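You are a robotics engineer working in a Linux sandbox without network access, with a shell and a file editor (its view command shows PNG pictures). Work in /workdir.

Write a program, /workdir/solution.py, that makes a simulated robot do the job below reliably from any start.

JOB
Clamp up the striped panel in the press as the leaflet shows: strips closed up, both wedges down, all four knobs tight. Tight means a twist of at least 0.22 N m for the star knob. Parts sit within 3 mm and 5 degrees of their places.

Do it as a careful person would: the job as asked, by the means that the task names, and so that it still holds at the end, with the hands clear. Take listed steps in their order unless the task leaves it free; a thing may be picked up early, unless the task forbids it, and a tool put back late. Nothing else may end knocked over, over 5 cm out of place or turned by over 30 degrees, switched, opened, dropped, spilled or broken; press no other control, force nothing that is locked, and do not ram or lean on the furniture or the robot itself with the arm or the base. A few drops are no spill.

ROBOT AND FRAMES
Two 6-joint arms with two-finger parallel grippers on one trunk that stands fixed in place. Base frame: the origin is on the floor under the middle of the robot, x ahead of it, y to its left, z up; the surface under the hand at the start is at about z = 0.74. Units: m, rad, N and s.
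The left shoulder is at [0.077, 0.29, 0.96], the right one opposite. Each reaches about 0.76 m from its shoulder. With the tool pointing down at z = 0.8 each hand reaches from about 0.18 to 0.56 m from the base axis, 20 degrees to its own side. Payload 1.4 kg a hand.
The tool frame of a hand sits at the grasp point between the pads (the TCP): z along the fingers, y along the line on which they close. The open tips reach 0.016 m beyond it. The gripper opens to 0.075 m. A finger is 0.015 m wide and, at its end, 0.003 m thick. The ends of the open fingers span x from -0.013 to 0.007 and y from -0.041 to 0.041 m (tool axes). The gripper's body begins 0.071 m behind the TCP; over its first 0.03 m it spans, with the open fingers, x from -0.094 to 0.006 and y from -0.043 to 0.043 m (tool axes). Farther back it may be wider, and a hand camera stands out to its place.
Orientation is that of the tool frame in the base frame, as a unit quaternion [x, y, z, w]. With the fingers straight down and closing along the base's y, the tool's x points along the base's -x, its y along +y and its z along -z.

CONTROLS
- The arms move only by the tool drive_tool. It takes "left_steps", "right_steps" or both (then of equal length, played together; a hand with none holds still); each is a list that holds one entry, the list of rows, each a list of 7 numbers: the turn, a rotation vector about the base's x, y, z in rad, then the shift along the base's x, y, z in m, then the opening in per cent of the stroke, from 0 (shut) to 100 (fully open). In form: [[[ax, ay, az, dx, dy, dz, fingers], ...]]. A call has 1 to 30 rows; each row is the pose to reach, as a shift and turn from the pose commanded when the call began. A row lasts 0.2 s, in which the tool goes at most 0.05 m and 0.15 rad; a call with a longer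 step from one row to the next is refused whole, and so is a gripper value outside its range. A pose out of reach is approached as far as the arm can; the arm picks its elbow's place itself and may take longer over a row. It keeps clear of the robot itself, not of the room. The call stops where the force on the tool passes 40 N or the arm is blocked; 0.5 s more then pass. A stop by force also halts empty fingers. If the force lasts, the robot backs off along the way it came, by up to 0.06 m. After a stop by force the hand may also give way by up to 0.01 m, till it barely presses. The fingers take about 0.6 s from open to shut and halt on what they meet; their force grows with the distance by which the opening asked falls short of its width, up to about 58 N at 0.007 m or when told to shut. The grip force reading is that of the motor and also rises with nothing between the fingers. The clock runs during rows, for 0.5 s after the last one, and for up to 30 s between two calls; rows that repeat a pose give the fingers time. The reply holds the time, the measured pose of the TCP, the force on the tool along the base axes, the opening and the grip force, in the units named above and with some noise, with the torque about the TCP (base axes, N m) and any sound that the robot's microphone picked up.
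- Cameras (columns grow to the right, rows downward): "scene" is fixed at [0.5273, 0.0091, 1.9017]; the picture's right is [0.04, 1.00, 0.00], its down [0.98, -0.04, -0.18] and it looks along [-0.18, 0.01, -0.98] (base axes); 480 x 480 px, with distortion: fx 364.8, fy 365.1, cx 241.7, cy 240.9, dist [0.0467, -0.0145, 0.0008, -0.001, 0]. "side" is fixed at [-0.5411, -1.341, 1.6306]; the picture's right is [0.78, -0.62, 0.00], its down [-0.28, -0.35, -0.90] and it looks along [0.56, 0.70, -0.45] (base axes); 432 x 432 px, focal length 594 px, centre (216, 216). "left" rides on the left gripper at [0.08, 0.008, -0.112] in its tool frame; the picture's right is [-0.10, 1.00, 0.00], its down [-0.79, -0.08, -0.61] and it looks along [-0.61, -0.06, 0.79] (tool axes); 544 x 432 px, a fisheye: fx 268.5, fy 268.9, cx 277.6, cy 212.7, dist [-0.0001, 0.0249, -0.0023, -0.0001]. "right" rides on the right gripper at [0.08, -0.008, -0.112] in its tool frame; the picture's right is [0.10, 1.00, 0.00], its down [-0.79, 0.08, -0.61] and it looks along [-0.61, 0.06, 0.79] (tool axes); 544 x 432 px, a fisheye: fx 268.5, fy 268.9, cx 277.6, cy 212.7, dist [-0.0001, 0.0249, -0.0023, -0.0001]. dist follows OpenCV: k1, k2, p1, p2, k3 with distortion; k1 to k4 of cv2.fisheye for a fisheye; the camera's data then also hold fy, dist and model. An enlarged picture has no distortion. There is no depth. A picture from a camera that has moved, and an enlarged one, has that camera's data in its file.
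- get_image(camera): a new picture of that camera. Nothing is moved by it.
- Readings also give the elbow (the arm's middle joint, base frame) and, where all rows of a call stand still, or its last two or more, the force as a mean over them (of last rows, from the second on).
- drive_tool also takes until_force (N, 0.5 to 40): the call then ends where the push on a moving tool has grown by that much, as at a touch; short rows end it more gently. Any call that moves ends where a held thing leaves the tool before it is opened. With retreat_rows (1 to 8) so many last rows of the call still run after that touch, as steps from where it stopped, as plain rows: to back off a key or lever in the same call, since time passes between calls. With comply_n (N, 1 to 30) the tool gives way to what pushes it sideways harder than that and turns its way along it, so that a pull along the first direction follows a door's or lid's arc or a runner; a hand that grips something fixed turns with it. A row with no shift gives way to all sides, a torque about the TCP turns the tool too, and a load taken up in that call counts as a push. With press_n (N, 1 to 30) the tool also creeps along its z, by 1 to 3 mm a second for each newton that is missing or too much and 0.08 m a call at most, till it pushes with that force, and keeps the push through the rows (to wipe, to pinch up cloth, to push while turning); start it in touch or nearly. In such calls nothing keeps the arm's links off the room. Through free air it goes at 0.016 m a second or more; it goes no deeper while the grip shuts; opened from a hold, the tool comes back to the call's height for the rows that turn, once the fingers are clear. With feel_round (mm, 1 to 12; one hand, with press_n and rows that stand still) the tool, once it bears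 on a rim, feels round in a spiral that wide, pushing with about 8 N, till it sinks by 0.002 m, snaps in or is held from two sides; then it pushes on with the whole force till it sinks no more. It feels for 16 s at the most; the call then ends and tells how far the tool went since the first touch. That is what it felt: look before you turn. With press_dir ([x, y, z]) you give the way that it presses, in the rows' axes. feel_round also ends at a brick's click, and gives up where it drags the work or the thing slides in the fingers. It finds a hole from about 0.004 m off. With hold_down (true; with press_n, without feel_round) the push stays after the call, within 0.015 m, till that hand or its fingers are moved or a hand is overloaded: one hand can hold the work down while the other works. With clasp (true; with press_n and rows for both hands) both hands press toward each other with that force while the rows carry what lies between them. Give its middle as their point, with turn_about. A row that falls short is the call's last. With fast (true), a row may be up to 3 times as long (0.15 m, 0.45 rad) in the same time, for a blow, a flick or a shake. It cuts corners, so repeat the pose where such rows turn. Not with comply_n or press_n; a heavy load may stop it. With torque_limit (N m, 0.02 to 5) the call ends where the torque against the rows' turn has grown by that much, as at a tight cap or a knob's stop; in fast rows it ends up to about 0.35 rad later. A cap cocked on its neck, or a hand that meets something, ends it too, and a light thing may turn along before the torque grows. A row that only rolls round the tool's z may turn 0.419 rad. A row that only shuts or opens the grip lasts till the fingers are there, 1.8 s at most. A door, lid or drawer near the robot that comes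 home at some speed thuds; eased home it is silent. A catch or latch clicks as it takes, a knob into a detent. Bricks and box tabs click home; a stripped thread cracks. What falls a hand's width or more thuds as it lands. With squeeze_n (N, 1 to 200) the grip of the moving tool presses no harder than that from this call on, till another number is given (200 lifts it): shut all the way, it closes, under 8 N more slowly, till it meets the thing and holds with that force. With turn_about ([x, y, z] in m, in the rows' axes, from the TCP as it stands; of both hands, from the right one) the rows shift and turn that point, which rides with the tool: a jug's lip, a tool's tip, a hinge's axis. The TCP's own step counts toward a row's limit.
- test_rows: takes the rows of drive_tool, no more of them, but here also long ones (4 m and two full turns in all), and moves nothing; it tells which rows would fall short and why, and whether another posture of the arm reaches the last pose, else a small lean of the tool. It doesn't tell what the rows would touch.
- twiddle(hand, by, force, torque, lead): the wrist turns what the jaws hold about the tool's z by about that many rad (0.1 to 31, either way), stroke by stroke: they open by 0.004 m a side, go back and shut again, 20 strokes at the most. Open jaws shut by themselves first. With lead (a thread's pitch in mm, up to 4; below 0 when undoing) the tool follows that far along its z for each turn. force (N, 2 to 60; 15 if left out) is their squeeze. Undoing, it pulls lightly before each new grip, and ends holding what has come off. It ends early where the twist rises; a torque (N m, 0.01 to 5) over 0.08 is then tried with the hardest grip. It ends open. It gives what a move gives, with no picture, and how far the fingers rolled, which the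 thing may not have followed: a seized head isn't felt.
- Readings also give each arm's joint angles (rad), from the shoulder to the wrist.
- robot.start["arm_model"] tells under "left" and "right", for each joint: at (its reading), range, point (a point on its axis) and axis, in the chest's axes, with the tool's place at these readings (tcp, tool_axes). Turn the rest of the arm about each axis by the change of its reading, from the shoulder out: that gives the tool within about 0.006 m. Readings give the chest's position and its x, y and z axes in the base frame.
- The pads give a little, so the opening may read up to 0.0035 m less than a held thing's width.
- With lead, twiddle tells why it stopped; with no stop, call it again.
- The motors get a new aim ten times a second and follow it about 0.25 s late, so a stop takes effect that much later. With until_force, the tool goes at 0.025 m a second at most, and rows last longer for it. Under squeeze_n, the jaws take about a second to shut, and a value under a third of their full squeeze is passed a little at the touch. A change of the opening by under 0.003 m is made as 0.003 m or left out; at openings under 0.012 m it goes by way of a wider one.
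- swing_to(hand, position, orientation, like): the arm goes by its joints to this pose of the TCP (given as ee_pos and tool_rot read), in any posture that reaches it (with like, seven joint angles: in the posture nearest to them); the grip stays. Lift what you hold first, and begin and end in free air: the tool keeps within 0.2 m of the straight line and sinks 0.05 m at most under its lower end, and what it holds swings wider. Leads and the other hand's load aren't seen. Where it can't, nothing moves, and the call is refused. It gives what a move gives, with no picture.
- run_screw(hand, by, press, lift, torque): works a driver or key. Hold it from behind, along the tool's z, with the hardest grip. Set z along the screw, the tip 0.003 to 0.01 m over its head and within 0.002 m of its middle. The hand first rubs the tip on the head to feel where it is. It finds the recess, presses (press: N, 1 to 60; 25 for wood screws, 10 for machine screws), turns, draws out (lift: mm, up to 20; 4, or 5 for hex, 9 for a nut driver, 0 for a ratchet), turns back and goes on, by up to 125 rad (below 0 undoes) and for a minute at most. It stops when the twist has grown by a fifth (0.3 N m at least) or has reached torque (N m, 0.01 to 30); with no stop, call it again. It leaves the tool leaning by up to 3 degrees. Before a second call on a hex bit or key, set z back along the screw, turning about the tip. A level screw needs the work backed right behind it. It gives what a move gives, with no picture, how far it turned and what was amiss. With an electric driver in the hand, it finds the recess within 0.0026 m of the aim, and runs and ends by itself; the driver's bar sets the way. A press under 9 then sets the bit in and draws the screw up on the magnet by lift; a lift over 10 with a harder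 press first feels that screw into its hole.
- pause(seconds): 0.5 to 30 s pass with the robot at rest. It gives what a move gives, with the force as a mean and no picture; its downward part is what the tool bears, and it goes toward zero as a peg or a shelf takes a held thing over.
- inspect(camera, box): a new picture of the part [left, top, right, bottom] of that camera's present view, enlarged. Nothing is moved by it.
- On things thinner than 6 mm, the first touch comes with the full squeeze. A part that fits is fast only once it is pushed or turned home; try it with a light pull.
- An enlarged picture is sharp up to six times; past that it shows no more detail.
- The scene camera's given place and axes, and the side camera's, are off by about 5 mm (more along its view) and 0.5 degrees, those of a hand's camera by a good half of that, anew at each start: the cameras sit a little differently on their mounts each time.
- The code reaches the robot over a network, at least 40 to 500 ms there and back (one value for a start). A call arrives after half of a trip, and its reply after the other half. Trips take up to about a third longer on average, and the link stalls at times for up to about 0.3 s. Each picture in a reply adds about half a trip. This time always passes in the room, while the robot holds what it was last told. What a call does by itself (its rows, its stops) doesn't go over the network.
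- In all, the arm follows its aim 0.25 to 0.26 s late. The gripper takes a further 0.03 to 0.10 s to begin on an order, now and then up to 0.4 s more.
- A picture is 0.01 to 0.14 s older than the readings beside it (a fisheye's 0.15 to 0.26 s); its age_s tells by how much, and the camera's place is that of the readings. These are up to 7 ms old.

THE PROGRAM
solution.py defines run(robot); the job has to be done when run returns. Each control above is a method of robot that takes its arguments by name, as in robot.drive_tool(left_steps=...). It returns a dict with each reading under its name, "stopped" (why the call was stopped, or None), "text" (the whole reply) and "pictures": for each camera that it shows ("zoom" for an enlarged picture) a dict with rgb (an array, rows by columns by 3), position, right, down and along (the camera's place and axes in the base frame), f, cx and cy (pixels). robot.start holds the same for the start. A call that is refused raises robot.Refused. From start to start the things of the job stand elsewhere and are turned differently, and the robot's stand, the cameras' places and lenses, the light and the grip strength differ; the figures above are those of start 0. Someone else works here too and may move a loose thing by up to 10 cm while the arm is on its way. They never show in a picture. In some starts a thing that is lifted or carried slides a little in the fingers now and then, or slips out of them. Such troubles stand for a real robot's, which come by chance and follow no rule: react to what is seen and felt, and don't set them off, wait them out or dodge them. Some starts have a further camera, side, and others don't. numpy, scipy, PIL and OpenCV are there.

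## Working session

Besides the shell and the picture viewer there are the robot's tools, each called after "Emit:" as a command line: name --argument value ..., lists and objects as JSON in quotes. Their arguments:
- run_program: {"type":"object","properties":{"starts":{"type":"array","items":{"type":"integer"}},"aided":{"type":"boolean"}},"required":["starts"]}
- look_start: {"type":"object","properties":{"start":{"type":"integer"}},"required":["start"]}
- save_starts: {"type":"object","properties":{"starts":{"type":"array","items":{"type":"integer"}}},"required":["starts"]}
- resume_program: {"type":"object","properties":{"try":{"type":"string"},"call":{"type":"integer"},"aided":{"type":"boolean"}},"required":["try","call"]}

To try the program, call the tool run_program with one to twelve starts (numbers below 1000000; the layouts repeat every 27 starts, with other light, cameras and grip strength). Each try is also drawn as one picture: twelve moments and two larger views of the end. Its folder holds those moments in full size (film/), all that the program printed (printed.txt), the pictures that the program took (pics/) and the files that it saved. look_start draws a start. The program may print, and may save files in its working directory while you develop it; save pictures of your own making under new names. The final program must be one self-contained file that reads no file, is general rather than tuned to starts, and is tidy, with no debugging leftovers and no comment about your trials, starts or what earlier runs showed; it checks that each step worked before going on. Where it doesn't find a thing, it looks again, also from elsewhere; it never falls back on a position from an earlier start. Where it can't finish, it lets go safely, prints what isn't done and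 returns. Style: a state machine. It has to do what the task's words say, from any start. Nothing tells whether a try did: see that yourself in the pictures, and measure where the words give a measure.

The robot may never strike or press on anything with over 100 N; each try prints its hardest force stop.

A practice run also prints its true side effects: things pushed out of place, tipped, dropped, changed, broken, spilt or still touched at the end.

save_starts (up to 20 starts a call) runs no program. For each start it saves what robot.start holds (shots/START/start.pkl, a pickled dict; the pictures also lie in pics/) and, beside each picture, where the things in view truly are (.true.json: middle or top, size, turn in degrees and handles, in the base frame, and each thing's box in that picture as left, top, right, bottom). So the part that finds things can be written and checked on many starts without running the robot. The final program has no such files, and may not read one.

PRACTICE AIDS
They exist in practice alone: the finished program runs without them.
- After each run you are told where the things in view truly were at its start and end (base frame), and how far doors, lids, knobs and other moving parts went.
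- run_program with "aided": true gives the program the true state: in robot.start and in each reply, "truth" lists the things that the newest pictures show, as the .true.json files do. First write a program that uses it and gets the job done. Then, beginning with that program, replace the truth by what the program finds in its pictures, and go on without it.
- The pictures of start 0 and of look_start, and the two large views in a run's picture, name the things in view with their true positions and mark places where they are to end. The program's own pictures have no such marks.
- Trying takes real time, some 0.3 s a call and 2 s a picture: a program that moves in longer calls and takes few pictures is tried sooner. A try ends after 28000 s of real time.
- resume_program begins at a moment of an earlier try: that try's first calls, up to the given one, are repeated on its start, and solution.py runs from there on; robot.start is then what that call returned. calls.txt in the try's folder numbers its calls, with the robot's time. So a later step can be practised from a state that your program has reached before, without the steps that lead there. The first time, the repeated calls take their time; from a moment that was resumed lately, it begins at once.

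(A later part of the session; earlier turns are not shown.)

Emit:
run_program --starts '[468,469,470,471,472,473,474,475,476,477,478,479]'

```text
start 468: the program ran to its end; ended at 2574 s after 1220 calls; force stops 0; side effects: none; picture: runs/080_start468/film.png
truly, at the start (base frame, m): wide ash strip middle [0.389, 0.245, 0.749], turned -3.0 degrees; narrow walnut strip middle [0.373, 0.333, 0.749], turned 9.0 degrees; narrow ash strip middle [0.514, -0.281, 0.749], turned 3.0 degrees; wide walnut strip middle [0.44, -0.335, 0.749], turned 0.0 degrees; narrow ash strip middle [0.432, 0.185, 0.749], turned 0.0 degrees; narrow walnut strip middle [0.47, 0.13, 0.749], turned -5.0 degrees; wide ash strip middle [0.454, 0.383, 0.749], turned -179.0 degrees; press wedge middle [0.662, -0.169, 0.763], turned -6.0 degrees; oak clamping bar middle [0.433, -0.391, 0.75], turned -87.0 degrees; press wedge middle [0.722, -0.435, 0.763], turned -92.0 degrees; oak clamping bar middle [0.461, -0.474, 0.75], turned -83.0 degrees; star knob middle [0.265, -0.331, 0.751], turned 111.0 degrees; star knob middle [0.683, -0.494, 0.751], turned 162.0 degrees; star knob middle [0.408, -0.585, 0.751], turned 140.0 degrees; star knob middle [0.273, -0.472, 0.751], turned 24.0 degrees; model divider middle [0.345, -0.673, 0.8], turned -90.0 degrees
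truly, at the end (base frame, m): wide ash strip middle [0.555, -0.07, 0.781], turned -90.0 degrees; narrow walnut strip middle [0.527, -0.07, 0.781], turned -90.0 degrees; narrow ash strip middle [0.504, -0.07, 0.781], turned 90.0 degrees; wide walnut strip middle [0.477, -0.071, 0.781], turned 90.0 degrees; narrow ash strip middle [0.45, -0.071, 0.781], turned -90.0 degrees; narrow walnut strip middle [0.427, -0.07, 0.781], turned -90.0 degrees; wide ash strip middle [0.399, -0.069, 0.781], turned 90.0 degrees; press wedge middle [0.367, 0.03, 0.785], turned -90.0 degrees; oak clamping bar middle [0.466, -0.015, 0.8], turned -90.0 degrees; press wedge middle [0.367, -0.17, 0.783], turned -90.0 degrees; oak clamping bar middle [0.466, -0.125, 0.8], turned -90.0 degrees; star knob middle [0.344, -0.125, 0.821], turned -108.0 degrees; star knob middle [0.344, -0.015, 0.821], turned -167.0 degrees; star knob middle [0.586, -0.125, 0.821], turned 62.0 degrees; star knob middle [0.586, -0.015, 0.821], turned 73.0 degrees; model divider middle [0.345, -0.673, 0.8], turned -90.0 degrees
recovering: the right arm stopped: stopped in row 6 (right hand): the held thing left the tool; the commanded pose is now the measured one
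recovering: the left arm stopped: stopped in row 5 (left hand): the held thing left the tool; the commanded pose is now the measured one
done: strips closed up, wedges down, knobs tight at 0.57, 0.56, 0.98, 0.69 N m

start 469: the program ran to its end; ended at 2471 s after 1241 calls; force stops 0; side effects: none; picture: runs/080_start469/film.png
truly, at the start (base frame, m): wide ash strip middle [0.324, 0.386, 0.749], turned 1.0 degrees; narrow walnut strip middle [0.39, 0.262, 0.749], turned -180.0 degrees; narrow ash strip middle [0.448, -0.103, 0.749], turned -1.0 degrees; wide walnut strip middle [0.401, -0.171, 0.749], turned 3.0 degrees; narrow ash strip middle [0.36, 0.312, 0.749], turned 2.0 degrees; narrow walnut strip middle [0.419, 0.438, 0.749], turned -2.0 degrees; wide ash strip middle [0.51, 0.495, 0.749], turned -177.0 degrees; press wedge middle [0.675, -0.257, 0.763], turned -12.0 degrees; oak clamping bar middle [0.351, -0.232, 0.75], turned -92.0 degrees; press wedge middle [0.319, -0.366, 0.763], turned -28.0 degrees; oak clamping bar middle [0.335, -0.289, 0.75], turned -94.0 degrees; star knob middle [0.387, -0.462, 0.751], turned 21.0 degrees; star knob middle [0.505, -0.298, 0.751], turned -93.0 degrees; star knob middle [0.259, -0.45, 0.751], turned 89.0 degrees; star knob middle [0.574, -0.25, 0.751], turned -146.0 degrees; model divider middle [0.295, -0.523, 0.8], turned -90.0 degrees
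truly, at the end (base frame, m): wide ash strip middle [0.505, 0.081, 0.781], turned -90.0 degrees; narrow walnut strip middle [0.377, 0.08, 0.781], turned 90.0 degrees; narrow ash strip middle [0.4, 0.081, 0.781], turned 90.0 degrees; wide walnut strip middle [0.427, 0.08, 0.781], turned 90.0 degrees; narrow ash strip middle [0.454, 0.079, 0.781], turned -90.0 degrees; narrow walnut strip middle [0.477, 0.08, 0.781], turned -90.0 degrees; wide ash strip middle [0.349, 0.08, 0.781], turned 90.0 degrees; press wedge middle [0.317, 0.18, 0.785], turned -90.0 degrees; oak clamping bar middle [0.415, 0.025, 0.8], turned -90.0 degrees; press wedge middle [0.317, -0.021, 0.786], turned -90.0 degrees; oak clamping bar middle [0.415, 0.135, 0.8], turned -90.0 degrees; star knob middle [0.294, 0.025, 0.821], turned 88.0 degrees; star knob middle [0.536, 0.025, 0.821], turned -138.0 degrees; star knob middle [0.294, 0.135, 0.821], turned 156.0 degrees; star knob middle [0.536, 0.135, 0.821], turned 163.0 degrees; model divider middle [0.295, -0.523, 0.8], turned -90.0 degrees
done: strips closed up, wedges down, knobs tight at 0.68, 0.48, 0.61, 0.62 N m

start 470: the program ran to its end; ended at 3161 s after 1985 calls; force stops 0; side effects: none; picture: runs/080_start470/film.png
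truly, at the start (base frame, m): wide ash strip middle [0.42, 0.4, 0.749], turned 5.0 degrees; narrow walnut strip middle [0.479, 0.49, 0.749], turned 176.0 degrees; narrow ash strip middle [0.48, -0.098, 0.749], turned 2.0 degrees; wide walnut strip middle [0.444, -0.168, 0.749], turned -1.0 degrees; narrow ash strip middle [0.457, 0.338, 0.749], turned -2.0 degrees; narrow walnut strip middle [0.473, 0.268, 0.749], turned -2.0 degrees; wide ash strip middle [0.472, 0.542, 0.749], turned -175.0 degrees; press wedge middle [0.33, -0.01, 0.763], turned -38.0 degrees; oak clamping bar middle [0.435, -0.247, 0.75], turned -88.0 degrees; press wedge middle [0.535, -0.412, 0.763], turned 163.0 degrees; oak clamping bar middle [0.484, -0.3, 0.75], turned -87.0 degrees; star knob middle [0.407, -0.36, 0.751], turned 177.0 degrees; star knob middle [0.472, -0.371, 0.751], turned 87.0 degrees; star knob middle [0.728, -0.321, 0.751], turned -49.0 degrees; star knob middle [0.804, -0.228, 0.751], turned -115.0 degrees; model divider middle [0.395, -0.523, 0.8], turned -90.0 degrees
truly, at the end (base frame, m): wide ash strip middle [0.605, 0.079, 0.781], turned -90.0 degrees; narrow walnut strip middle [0.477, 0.081, 0.781], turned 90.0 degrees; narrow ash strip middle [0.5, 0.08, 0.781], turned -90.0 degrees; wide walnut strip middle [0.527, 0.08, 0.781], turned -90.0 degrees; narrow ash strip middle [0.554, 0.08, 0.781], turned -90.0 degrees; narrow walnut strip middle [0.577, 0.08, 0.781], turned -90.0 degrees; wide ash strip middle [0.449, 0.081, 0.781], turned 90.0 degrees; press wedge middle [0.417, 0.18, 0.785], turned -90.0 degrees; oak clamping bar middle [0.516, 0.025, 0.8], turned -90.0 degrees; press wedge middle [0.417, -0.019, 0.783], turned -90.0 degrees;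 oak clamping bar middle [0.515, 0.135, 0.8], turned -90.0 degrees; star knob middle [0.636, 0.135, 0.821], turned 145.0 degrees; star knob middle [0.394, 0.025, 0.821], turned 94.0 degrees; star knob middle [0.636, 0.025, 0.821], turned -106.0 degrees; star knob middle [0.394, 0.135, 0.821], turned 177.0 degrees; model divider middle [0.395, -0.523, 0.8], turned -90.0 degrees
recovering: a wide walnut has been moved
recovering: a knob has been moved
recovering: the wedge is not seen in the fingers
recovering: a narrow ash has been moved
recovering: a wedge does not enter its slot
recovering: a wedge does not enter its slot
recovering: a wedge does not enter its slot
recovering: a bar has been moved
recovering: the bar does not go over the stud
done: strips closed up, wedges down, knobs tight at 0.38, 0.57, 0.83, 0.62 N m

start 471: the program ran to its end; ended at 2544 s after 1318 calls; force stops 0; side effects: none; picture: runs/080_start471/film.png
truly, at the start (base frame, m): wide ash strip middle [0.475, 0.346, 0.749], turned 0.0 degrees; narrow walnut strip middle [0.341, 0.519, 0.749], turned -116.0 degrees; narrow ash strip middle [0.489, -0.16, 0.749], turned 0.0 degrees; wide walnut strip middle [0.412, -0.229, 0.749], turned 1.0 degrees; narrow ash strip middle [0.482, 0.285, 0.749], turned 0.0 degrees; narrow walnut strip middle [0.489, 0.228, 0.749], turned 0.0 degrees; wide ash strip middle [0.475, 0.469, 0.749], turned -180.0 degrees; press wedge middle [0.357, -0.035, 0.763], turned -57.0 degrees; oak clamping bar middle [0.485, -0.286, 0.75], turned -90.0 degrees; press wedge middle [0.645, -0.245, 0.763], turned -90.0 degrees; oak clamping bar middle [0.554, -0.415, 0.75], turned 107.0 degrees; star knob middle [0.345, -0.104, 0.751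], turned 79.0 degrees; star knob middle [0.714, -0.33, 0.751], turned 9.0 degrees; star knob middle [0.694, -0.217, 0.751], turned 4.0 degrees; star knob middle [0.317, -0.459, 0.751], turned -113.0 degrees; model divider middle [0.395, -0.573, 0.8], turned -90.0 degrees
truly, at the end (base frame, m): wide ash strip middle [0.605, 0.03, 0.781], turned -90.0 degrees; narrow walnut strip middle [0.477, 0.03, 0.781], turned 90.0 degrees; narrow ash strip middle [0.5, 0.031, 0.781], turned 90.0 degrees; wide walnut strip middle [0.527, 0.03, 0.781], turned 90.0 degrees; narrow ash strip middle [0.554, 0.03, 0.781], turned -90.0 degrees; narrow walnut strip middle [0.577, 0.031, 0.781], turned -90.0 degrees; wide ash strip middle [0.449, 0.031, 0.781], turned 90.0 degrees; press wedge middle [0.417, -0.07, 0.784], turned -90.0 degrees; oak clamping bar middle [0.515, 0.086, 0.8], turned -90.0 degrees; press wedge middle [0.417, 0.13, 0.786], turned -90.0 degrees; oak clamping bar middle [0.514, -0.024, 0.8], turned 90.0 degrees; star knob middle [0.636, 0.085, 0.821], turned -4.0 degrees; star knob middle [0.394, -0.025, 0.821], turned -10.0 degrees; star knob middle [0.394, 0.085, 0.821], turned -63.0 degrees; star knob middle [0.636, -0.025, 0.821], turned -107.0 degrees; model divider middle [0.395, -0.573, 0.8], turned -90.0 degrees
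done: strips closed up, wedges down, knobs tight at 0.68, 0.58, 0.82, 0.57 N m

start 472: the program ran to its end; ended at 2533 s after 1212 calls; force stops 0; side effects: none; picture: runs/080_start472/film.png
truly, at the start (base frame, m): wide ash strip middle [0.41, 0.301, 0.749], turned 2.0 degrees; narrow walnut strip middle [0.33, 0.38, 0.749], turned -178.0 degrees; narrow ash strip middle [0.38, -0.198, 0.749], turned -1.0 degrees; wide walnut strip middle [0.36, -0.268, 0.749], turned -6.0 degrees; narrow ash strip middle [0.467, 0.234, 0.749], turned 2.0 degrees; narrow walnut strip middle [0.453, 0.182, 0.749], turned 2.0 degrees; wide ash strip middle [0.377, 0.433, 0.749], turned 179.0 degrees; press wedge middle [0.58, -0.119, 0.763], turned -168.0 degrees; oak clamping bar middle [0.37, -0.334, 0.75], turned -89.0 degrees; press wedge middle [0.573, -0.217, 0.763], turned 90.0 degrees; oak clamping bar middle [0.424, -0.426, 0.75], turned -91.0 degrees; star knob middle [0.516, -0.486, 0.751], turned 46.0 degrees; star knob middle [0.713, -0.306, 0.751], turned -115.0 degrees; star knob middle [0.332, -0.477, 0.751], turned 79.0 degrees; star knob middle [0.45, -0.499, 0.751], turned 60.0 degrees; model divider middle [0.295, -0.623, 0.8], turned -90.0 degrees
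truly, at the end (base frame, m): wide ash strip middle [0.504, -0.02, 0.781], turned -90.0 degrees; narrow walnut strip middle [0.377, -0.02, 0.781], turned 90.0 degrees; narrow ash strip middle [0.454, -0.02, 0.781], turned 90.0 degrees; wide walnut strip middle [0.427, -0.021, 0.781], turned 90.0 degrees; narrow ash strip middle [0.4, -0.021, 0.781], turned -90.0 degrees; narrow walnut strip middle [0.476, -0.02, 0.781], turned -90.0 degrees; wide ash strip middle [0.349, -0.02, 0.781], turned 90.0 degrees; press wedge middle [0.317, 0.079, 0.786], turned -90.0 degrees; oak clamping bar middle [0.414, -0.074, 0.8], turned -90.0 degrees; press wedge middle [0.317, -0.12, 0.785], turned -90.0 degrees; oak clamping bar middle [0.416, 0.035, 0.8], turned -90.0 degrees; star knob middle [0.536, 0.035, 0.821], turned 55.0 degrees; star knob middle [0.294, 0.035, 0.821], turned -47.0 degrees; star knob middle [0.536, -0.075, 0.821], turned 0.0 degrees; star knob middle [0.294, -0.075, 0.821], turned 157.0 degrees; model divider middle [0.295, -0.623, 0.8], turned -90.0 degrees
done: strips closed up, wedges down, knobs tight at 0.75, 0.46, 0.91, 0.71 N m

start 473: the program ran to its end; ended at 868 s after 476 calls; force stops 0; side effects: none; picture: runs/080_start473/film.png
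truly, at the start (base frame, m): wide ash strip middle [0.478, 0.408, 0.749], turned 5.0 degrees; narrow walnut strip middle [0.54, 0.559, 0.749], turned 165.0 degrees; narrow ash strip middle [0.49, -0.111, 0.749], turned -3.0 degrees; wide walnut strip middle [0.525, -0.171, 0.749], turned -1.0 degrees; narrow ash strip middle [0.536, 0.341, 0.749], turned -2.0 degrees; narrow walnut strip middle [0.506, 0.27, 0.749], turned 9.0 degrees; wide ash strip middle [0.489, 0.517, 0.749], turned 174.0 degrees; press wedge middle [0.723, 0.006, 0.763], turned 40.0 degrees; oak clamping bar middle [0.513, -0.247, 0.75], turned -89.0 degrees; press wedge middle [0.456, -0.343, 0.763], turned -49.0 degrees; oak clamping bar middle [0.535, -0.294, 0.75], turned -90.0 degrees; star knob middle [0.377, -0.344, 0.751], turned -177.0 degrees; star knob middle [0.362, -0.174, 0.751], turned 63.0 degrees; star knob middle [0.777, -0.217, 0.751], turned 130.0 degrees; star knob middle [0.411, -0.398, 0.751], turned -89.0 degrees; model divider middle [0.445, -0.523, 0.8], turned -90.0 degrees
truly, at the end (base frame, m): wide ash strip middle [0.647, 0.079, 0.781], turned -90.0 degrees; narrow walnut strip middle [0.517, 0.408, 0.749], turned -180.0 degrees; narrow ash strip middle [0.49, -0.111, 0.749], turned -3.0 degrees; wide walnut strip middle [0.525, -0.171, 0.749], turned -1.0 degrees; narrow ash strip middle [0.536, 0.341, 0.749], turned -2.0 degrees; narrow walnut strip middle [0.544, 0.08, 0.781], turned -83.0 degrees; wide ash strip middle [0.489, 0.517, 0.749], turned 174.0 degrees; press wedge middle [0.723, 0.006, 0.763], turned 40.0 degrees; oak clamping bar middle [0.513, -0.247, 0.75], turned -89.0 degrees; press wedge middle [0.456, -0.343, 0.763], turned -49.0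 degrees; oak clamping bar middle [0.535, -0.294, 0.75], turned -90.0 degrees; star knob middle [0.377, -0.344, 0.751], turned -177.0 degrees; star knob middle [0.362, -0.174, 0.751], turned 63.0 degrees; star knob middle [0.777, -0.217, 0.751], turned 130.0 degrees; star knob middle [0.411, -0.398, 0.751], turned -89.0 degrees; model divider middle [0.445, -0.523, 0.8], turned -90.0 degrees
recovering: the narrow walnut is not where it was expected
recovering: the narrow walnut is not where it was expected
recovering: a strip does not go down between the rails
recovering: a strip does not go down between the rails
recovering: a strip does not go down between the rails
recovering: a strip does not go down between the rails
recovering: a strip does not go down between the rails
recovering: a strip does not go down between the rails
recovering: a strip does not go down between the rails
not done: laying the strips, setting the wedges, pushing the wedges down, laying the bars, putting on the knobs, tightening the knobs, the last check (a strip does not go down between the rails)

start 474: the program ran to its end; ended at 2100 s after 1204 calls; force stops 0; side effects: none; picture: runs/080_start474/film.png
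truly, at the start (base frame, m): wide ash strip middle [0.485, 0.4, 0.749], turned -4.0 degrees; narrow walnut strip middle [0.359, 0.479, 0.749], turned -2.0 degrees; narrow ash strip middle [0.417, -0.1, 0.749], turned 0.0 degrees; wide walnut strip middle [0.478, -0.183, 0.749], turned 6.0 degrees; narrow ash strip middle [0.415, 0.336, 0.749], turned -1.0 degrees; narrow walnut strip middle [0.411, 0.265, 0.749], turned 9.0 degrees; wide ash strip middle [0.417, 0.534, 0.749], turned -177.0 degrees; press wedge middle [0.648, -0.067, 0.763], turned -162.0 degrees; oak clamping bar middle [0.598, -0.279, 0.75], turned -89.0 degrees; press wedge middle [0.592, -0.083, 0.763], turned -76.0 degrees; oak clamping bar middle [0.37, -0.437, 0.75], turned -76.0 degrees; star knob middle [0.313, -0.274, 0.751], turned -91.0 degrees; star knob middle [0.292, -0.175, 0.751], turned -89.0 degrees; star knob middle [0.677, -0.138, 0.751], turned 100.0 degrees; star knob middle [0.607, -0.367, 0.751], turned 140.0 degrees; model divider middle [0.345, -0.523, 0.8], turned -90.0 degrees
truly, at the end (base frame, m): wide ash strip middle [0.555, 0.08, 0.781], turned -90.0 degrees; narrow walnut strip middle [0.427, 0.08, 0.781], turned -90.0 degrees; narrow ash strip middle [0.45, 0.079, 0.781], turned -90.0 degrees; wide walnut strip middle [0.477, 0.08, 0.781], turned 90.0 degrees; narrow ash strip middle [0.504, 0.08, 0.781], turned -90.0 degrees; narrow walnut strip middle [0.527, 0.08, 0.781], turned -90.0 degrees; wide ash strip middle [0.399, 0.08, 0.781], turned 90.0 degrees; press wedge middle [0.367, 0.181, 0.785], turned -90.0 degrees; oak clamping bar middle [0.464, 0.024, 0.8], turned -90.0 degrees; press wedge middle [0.367, -0.019, 0.784], turned -90.0 degrees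; oak clamping bar middle [0.465, 0.135, 0.8], turned -90.0 degrees; star knob middle [0.586, 0.135, 0.821], turned -132.0 degrees; star knob middle [0.586, 0.025, 0.821], turned -174.0 degrees; star knob middle [0.344, 0.135, 0.821], turned 67.0 degrees; star knob middle [0.344, 0.025, 0.821], turned 136.0 degrees; model divider middle [0.345, -0.523, 0.8], turned -90.0 degrees
recovering: the narrow ash is not where it was expected
done: strips closed up, wedges down, knobs tight at 0.65, 0.42, 0.70, 0.61 N m

start 475: the program ran to its end; ended at 3645 s after 2029 calls; force stops 0; side effects: none; picture: runs/080_start475/film.png
truly, at the start (base frame, m): wide ash strip middle [0.534, 0.247, 0.749], turned 1.0 degrees; narrow walnut strip middle [0.634, 0.324, 0.749], turned 177.0 degrees; narrow ash strip middle [0.561, -0.282, 0.749], turned -3.0 degrees; wide walnut strip middle [0.507, -0.338, 0.749], turned 1.0 degrees; narrow ash strip middle [0.508, 0.189, 0.749], turned -3.0 degrees; narrow walnut strip middle [0.623, 0.115, 0.749], turned -175.0 degrees; wide ash strip middle [0.479, 0.399, 0.749], turned -180.0 degrees; press wedge middle [0.75, -0.149, 0.763], turned 171.0 degrees; oak clamping bar middle [0.578, -0.397, 0.75], turned -91.0 degrees; press wedge middle [0.395, -0.141, 0.763], turned 83.0 degrees; oak clamping bar middle [0.551, -0.461, 0.75], turned -93.0 degrees; star knob middle [0.705, -0.594, 0.751], turned 164.0 degrees; star knob middle [0.36, -0.244, 0.751], turned 104.0 degrees; star knob middle [0.45, -0.59, 0.751], turned 45.0 degrees; star knob middle [0.619, -0.553, 0.751], turned -5.0 degrees; model divider middle [0.445, -0.673, 0.8], turned -90.0 degrees
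truly, at the end (base frame, m): wide ash strip middle [0.655, -0.07, 0.781], turned -90.0 degrees; narrow walnut strip middle [0.627, -0.07, 0.781], turned 90.0 degrees; narrow ash strip middle [0.604, -0.07, 0.781], turned 90.0 degrees; wide walnut strip middle [0.577, -0.07, 0.781], turned 90.0 degrees; narrow ash strip middle [0.55, -0.07, 0.781], turned -90.0 degrees; narrow walnut strip middle [0.527, -0.07, 0.781], turned 90.0 degrees; wide ash strip middle [0.499, -0.07, 0.781], turned 90.0 degrees; press wedge middle [0.468, 0.03, 0.782], turned -90.0 degrees; oak clamping bar middle [0.564, -0.124, 0.8], turned -90.0 degrees; press wedge middle [0.468, -0.17, 0.782], turned -90.0 degrees; oak clamping bar middle [0.565, -0.014, 0.8], turned -90.0 degrees; star knob middle [0.444, -0.125, 0.821], turned -175.0 degrees; star knob middle [0.686, -0.125, 0.821], turned -56.0 degrees; star knob middle [0.686, -0.015, 0.821], turned -8.0 degrees; star knob middle [0.444, -0.015, 0.821], turned -17.0 degrees
recovering: a strip does not close up
recovering: a narrow walnut has been moved
recovering: the wedge is not where it was expected
done: strips closed up, wedges down, knobs tight at 0.54, 0.40, 0.66, 0.61 N m

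start 476: the program ran to its end; ended at 2148 s after 1229 calls; force stops 0; side effects: none; picture: runs/080_start476/film.png
truly, at the start (base frame, m): wide ash strip middle [0.428, 0.242, 0.749], turned -3.0 degrees; narrow walnut strip middle [0.477, 0.328, 0.749], turned 8.0 degrees; narrow ash strip middle [0.45, -0.243, 0.749], turned -1.0 degrees; wide walnut strip middle [0.482, -0.326, 0.749], turned 5.0 degrees; narrow ash strip middle [0.44, 0.178, 0.749], turned -5.0 degrees; narrow walnut strip middle [0.507, 0.12, 0.749], turned 177.0 degrees; wide ash strip middle [0.429, 0.391, 0.749], turned -177.0 degrees; press wedge middle [0.622, -0.4, 0.763], turned 81.0 degrees; oak clamping bar middle [0.445, -0.401, 0.75], turned -89.0 degrees; press wedge middle [0.285, -0.22, 0.763], turned 20.0 degrees; oak clamping bar middle [0.435, -0.444, 0.75], turned -90.0 degrees; star knob middle [0.396, -0.54, 0.751], turned -78.0 degrees; star knob middle [0.719, -0.425, 0.751], turned 82.0 degrees; star knob middle [0.559, -0.5, 0.751], turned -95.0 degrees; star knob middle [0.257, -0.484, 0.751], turned 92.0 degrees; model divider middle [0.345, -0.673, 0.8], turned -90.0 degrees
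truly, at the end (base frame, m): wide ash strip middle [0.555, -0.069, 0.781], turned -90.0 degrees; narrow walnut strip middle [0.427, -0.069, 0.781], turned -90.0 degrees; narrow ash strip middle [0.504, -0.069, 0.781], turned 90.0 degrees; wide walnut strip middle [0.477, -0.07, 0.781], turned 90.0 degrees; narrow ash strip middle [0.45, -0.07, 0.781], turned -90.0 degrees; narrow walnut strip middle [0.527, -0.07, 0.781], turned 90.0 degrees; wide ash strip middle [0.399, -0.071, 0.781], turned 90.0 degrees; press wedge middle [0.367, 0.029, 0.786], turned -90.0 degrees; oak clamping bar middle [0.465, -0.014, 0.8], turned -90.0 degrees; press wedge middle [0.367, -0.17, 0.785], turned -90.0 degrees; oak clamping bar middle [0.464, -0.125, 0.8], turned -90.0 degrees; star knob middle [0.586, -0.015, 0.821], turned -59.0 degrees; star knob middle [0.344, -0.015, 0.821], turned 88.0 degrees; star knob middle [0.586, -0.125, 0.821], turned -162.0 degrees; star knob middle [0.344, -0.125, 0.821], turned 137.0 degrees; model divider middle [0.345, -0.673, 0.8], turned -90.0 degrees
done: strips closed up, wedges down, knobs tight at 0.56, 0.64, 0.60, 0.38 N m

start 477: the program ran to its end; ended at 2708 s after 1399 calls; force stops 0; side effects: none; picture: runs/080_start477/film.png
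truly, at the start (base frame, m): wide ash strip middle [0.425, 0.396, 0.749], turned 0.0 degrees; narrow walnut strip middle [0.533, 0.476, 0.749], turned -161.0 degrees; narrow ash strip middle [0.431, -0.095, 0.749], turned -3.0 degrees; wide walnut strip middle [0.419, -0.163, 0.749], turned 3.0 degrees; narrow ash strip middle [0.466, 0.331, 0.749], turned 8.0 degrees; narrow walnut strip middle [0.438, 0.266, 0.749], turned -2.0 degrees; wide ash strip middle [0.422, 0.5, 0.749], turned -168.0 degrees; press wedge middle [0.624, 0.104, 0.763], turned -133.0 degrees; oak clamping bar middle [0.253, -0.091, 0.75], turned 1.0 degrees; press wedge middle [0.738, -0.155, 0.763], turned 47.0 degrees; oak clamping bar middle [0.545, -0.409, 0.75], turned -96.0 degrees; star knob middle [0.334, -0.443, 0.751], turned 43.0 degrees; star knob middle [0.414, -0.331, 0.751], turned 69.0 degrees; star knob middle [0.644, -0.093, 0.751], turned 82.0 degrees; star knob middle [0.626, -0.155, 0.751], turned -6.0 degrees; model divider middle [0.345, -0.523, 0.8], turned -90.0 degrees
truly, at the end (base frame, m): wide ash strip middle [0.555, 0.081, 0.781], turned -90.0 degrees; narrow walnut strip middle [0.427, 0.08, 0.781], turned 90.0 degrees; narrow ash strip middle [0.45, 0.08, 0.781], turned -90.0 degrees; wide walnut strip middle [0.477, 0.079, 0.781], turned 90.0 degrees; narrow ash strip middle [0.504, 0.08, 0.781], turned -90.0 degrees; narrow walnut strip middle [0.527, 0.08, 0.781], turned -90.0 degrees; wide ash strip middle [0.399, 0.08, 0.781], turned 90.0 degrees; press wedge middle [0.367, 0.179, 0.786], turned -90.0 degrees; oak clamping bar middle [0.466, 0.025, 0.8], turned 90.0 degrees; press wedge middle [0.367, -0.02, 0.785], turned -90.0 degrees; oak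 clamping bar middle [0.466, 0.136, 0.8], turned -90.0 degrees; star knob middle [0.344, 0.135, 0.821], turned 63.0 degrees; star knob middle [0.344, 0.025, 0.821], turned 99.0 degrees; star knob middle [0.586, 0.025, 0.821], turned -10.0 degrees; star knob middle [0.586, 0.135, 0.821], turned -48.0 degrees; model divider middle [0.345, -0.523, 0.8], turned -90.0 degrees
recovering: the knob does not go over the stud
recovering: a knob has been moved
done: strips closed up, wedges down, knobs tight at 0.53, 0.49, 0.75, 0.55 N m

start 478: the program ran to its end; ended at 2639 s after 1225 calls; force stops 0; side effects: none; picture: runs/080_start478/film.png
truly, at the start (base frame, m): wide ash strip middle [0.448, 0.239, 0.749], turned 3.0 degrees; narrow walnut strip middle [0.633, 0.31, 0.749], turned 2.0 degrees; narrow ash strip middle [0.471, -0.25, 0.749], turned 3.0 degrees; wide walnut strip middle [0.494, -0.316, 0.749], turned -1.0 degrees; narrow ash strip middle [0.482, 0.185, 0.749], turned 0.0 degrees; narrow walnut strip middle [0.516, 0.12, 0.749], turned -2.0 degrees; wide ash strip middle [0.42, 0.389, 0.749], turned -174.0 degrees; press wedge middle [0.587, -0.563, 0.763], turned 39.0 degrees; oak clamping bar middle [0.455, -0.388, 0.75], turned -84.0 degrees; press wedge middle [0.63, -0.26, 0.763], turned 14.0 degrees; oak clamping bar middle [0.501, -0.452, 0.75], turned -88.0 degrees; star knob middle [0.429, -0.572, 0.751], turned 99.0 degrees; star knob middle [0.352, -0.583, 0.751], turned 164.0 degrees; star knob middle [0.502, -0.549, 0.751], turned 69.0 degrees; star knob middle [0.757, -0.318, 0.751], turned 64.0 degrees; model divider middle [0.395, -0.673, 0.8], turned -90.0 degrees
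truly, at the end (base frame, m): wide ash strip middle [0.605, -0.07, 0.781], turned -90.0 degrees; narrow walnut strip middle [0.477, -0.069, 0.781], turned -90.0 degrees; narrow ash strip middle [0.554, -0.07, 0.781], turned 90.0 degrees; wide walnut strip middle [0.527, -0.07, 0.781], turned 90.0 degrees; narrow ash strip middle [0.5, -0.069, 0.781], turned -90.0 degrees; narrow walnut strip middle [0.577, -0.07, 0.781], turned -90.0 degrees; wide ash strip middle [0.449, -0.069, 0.781], turned 90.0 degrees; press wedge middle [0.418, -0.17, 0.782], turned -90.0 degrees; oak clamping bar middle [0.516, -0.014, 0.8], turned -90.0 degrees; press wedge middle [0.418, 0.029, 0.782], turned -90.0 degrees; oak clamping bar middle [0.516, -0.125, 0.8], turned -90.0 degrees; star knob middle [0.394, -0.125, 0.821], turned 127.0 degrees; star knob middle [0.636, -0.125, 0.821], turned 60.0 degrees; star knob middle [0.636, -0.015, 0.821], turned 13.0 degrees; star knob middle [0.394, -0.015, 0.821], turned -15.0 degrees; model divider middle [0.395, -0.673, 0.8], turned -90.0 degrees
not done: out of place is a wedge

start 479: the program ran to its end; ended at 2438 s after 1344 calls; force stops 0; side effects: none; picture: runs/080_start479/film.png
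truly, at the start (base frame, m): wide ash strip middle [0.454, 0.29, 0.749], turned -3.0 degrees; narrow walnut strip middle [0.403, 0.368, 0.749], turned -9.0 degrees; narrow ash strip middle [0.476, -0.201, 0.749], turned -1.0 degrees; wide walnut strip middle [0.458, -0.277, 0.749], turned -4.0 degrees; narrow ash strip middle [0.505, 0.229, 0.749], turned 1.0 degrees; narrow walnut strip middle [0.437, 0.165, 0.749], turned -4.0 degrees; wide ash strip middle [0.425, 0.421, 0.749], turned 179.0 degrees; press wedge middle [0.341, -0.151, 0.763], turned -168.0 degrees; oak clamping bar middle [0.53, -0.341, 0.75], turned -88.0 degrees; press wedge middle [0.691, -0.181, 0.763], turned -49.0 degrees; oak clamping bar middle [0.493, -0.401, 0.75], turned -92.0 degrees; star knob middle [0.636, -0.498, 0.751], turned -113.0 degrees; star knob middle [0.304, -0.338, 0.751], turned 177.0 degrees; star knob middle [0.385, -0.529, 0.751], turned -146.0 degrees; star knob middle [0.569, -0.509, 0.751], turned 47.0 degrees; model divider middle [0.395, -0.623, 0.8], turned -90.0 degrees
truly, at the end (base frame, m): wide ash strip middle [0.605, -0.02, 0.781], turned -90.0 degrees; narrow walnut strip middle [0.477, -0.02, 0.781], turned -90.0 degrees; narrow ash strip middle [0.554, -0.02, 0.781], turned 90.0 degrees; wide walnut strip middle [0.527, -0.02, 0.781], turned 90.0 degrees; narrow ash strip middle [0.5, -0.02, 0.781], turned -90.0 degrees; narrow walnut strip middle [0.577, -0.02, 0.781], turned -90.0 degrees; wide ash strip middle [0.449, -0.02, 0.781], turned 90.0 degrees; press wedge middle [0.417, -0.121, 0.785], turned -90.0 degrees; oak clamping bar middle [0.516, 0.035, 0.8], turned -90.0 degrees; press wedge middle [0.417, 0.079, 0.784], turned -90.0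 degrees; oak clamping bar middle [0.516, -0.075, 0.8], turned -90.0 degrees; star knob middle [0.636, -0.075, 0.821], turned -179.0 degrees; star knob middle [0.636, 0.035, 0.821], turned 91.0 degrees; star knob middle [0.394, -0.075, 0.821], turned -162.0 degrees; star knob middle [0.394, 0.035, 0.821], turned 14.0 degrees; model divider middle [0.395, -0.623, 0.8], turned -90.0 degrees
done: strips closed up, wedges down, knobs tight at 0.52, 0.62, 0.79, 0.55 N m
```

```bash
cd /workdir; wc -l src/*.py; cat runs/080_start473/printed.txt | head -50; echo ----; cat runs/080_start475/printed.txt | head -30; echo ----; cat runs/080_start478/printed.txt | head -30
```

```text
   338 src/a_base.py
    68 src/b_kin.py
   206 src/c_fit.py
   258 src/d_hand.py
     9 src/e_dev.py
   301 src/e_survey.py
   681 src/f_cell.py
   389 src/h_job.py
   167 src/k_run.py
  2417 total
recovering: the narrow walnut is not where it was expected
recovering: the narrow walnut is not where it was expected
recovering: a strip does not go down between the rails
recovering: a strip does not go down between the rails
recovering: a strip does not go down between the rails
recovering: a strip does not go down between the rails
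recovering: a strip does not go down between the rails
recovering: a strip does not go down between the rails
recovering: a strip does not go down between the rails
not done: laying the strips, setting the wedges, pushing the wedges down, laying the bars, putting on the knobs, tightening the knobs, the last check (a strip does not go down between the rails)
----
recovering: a strip does not close up
recovering: a narrow walnut has been moved
recovering: the wedge is not where it was expected
done: strips closed up, wedges down, knobs tight at 0.54, 0.40, 0.66, 0.61 N m
----
not done: out of place is a wedge
```

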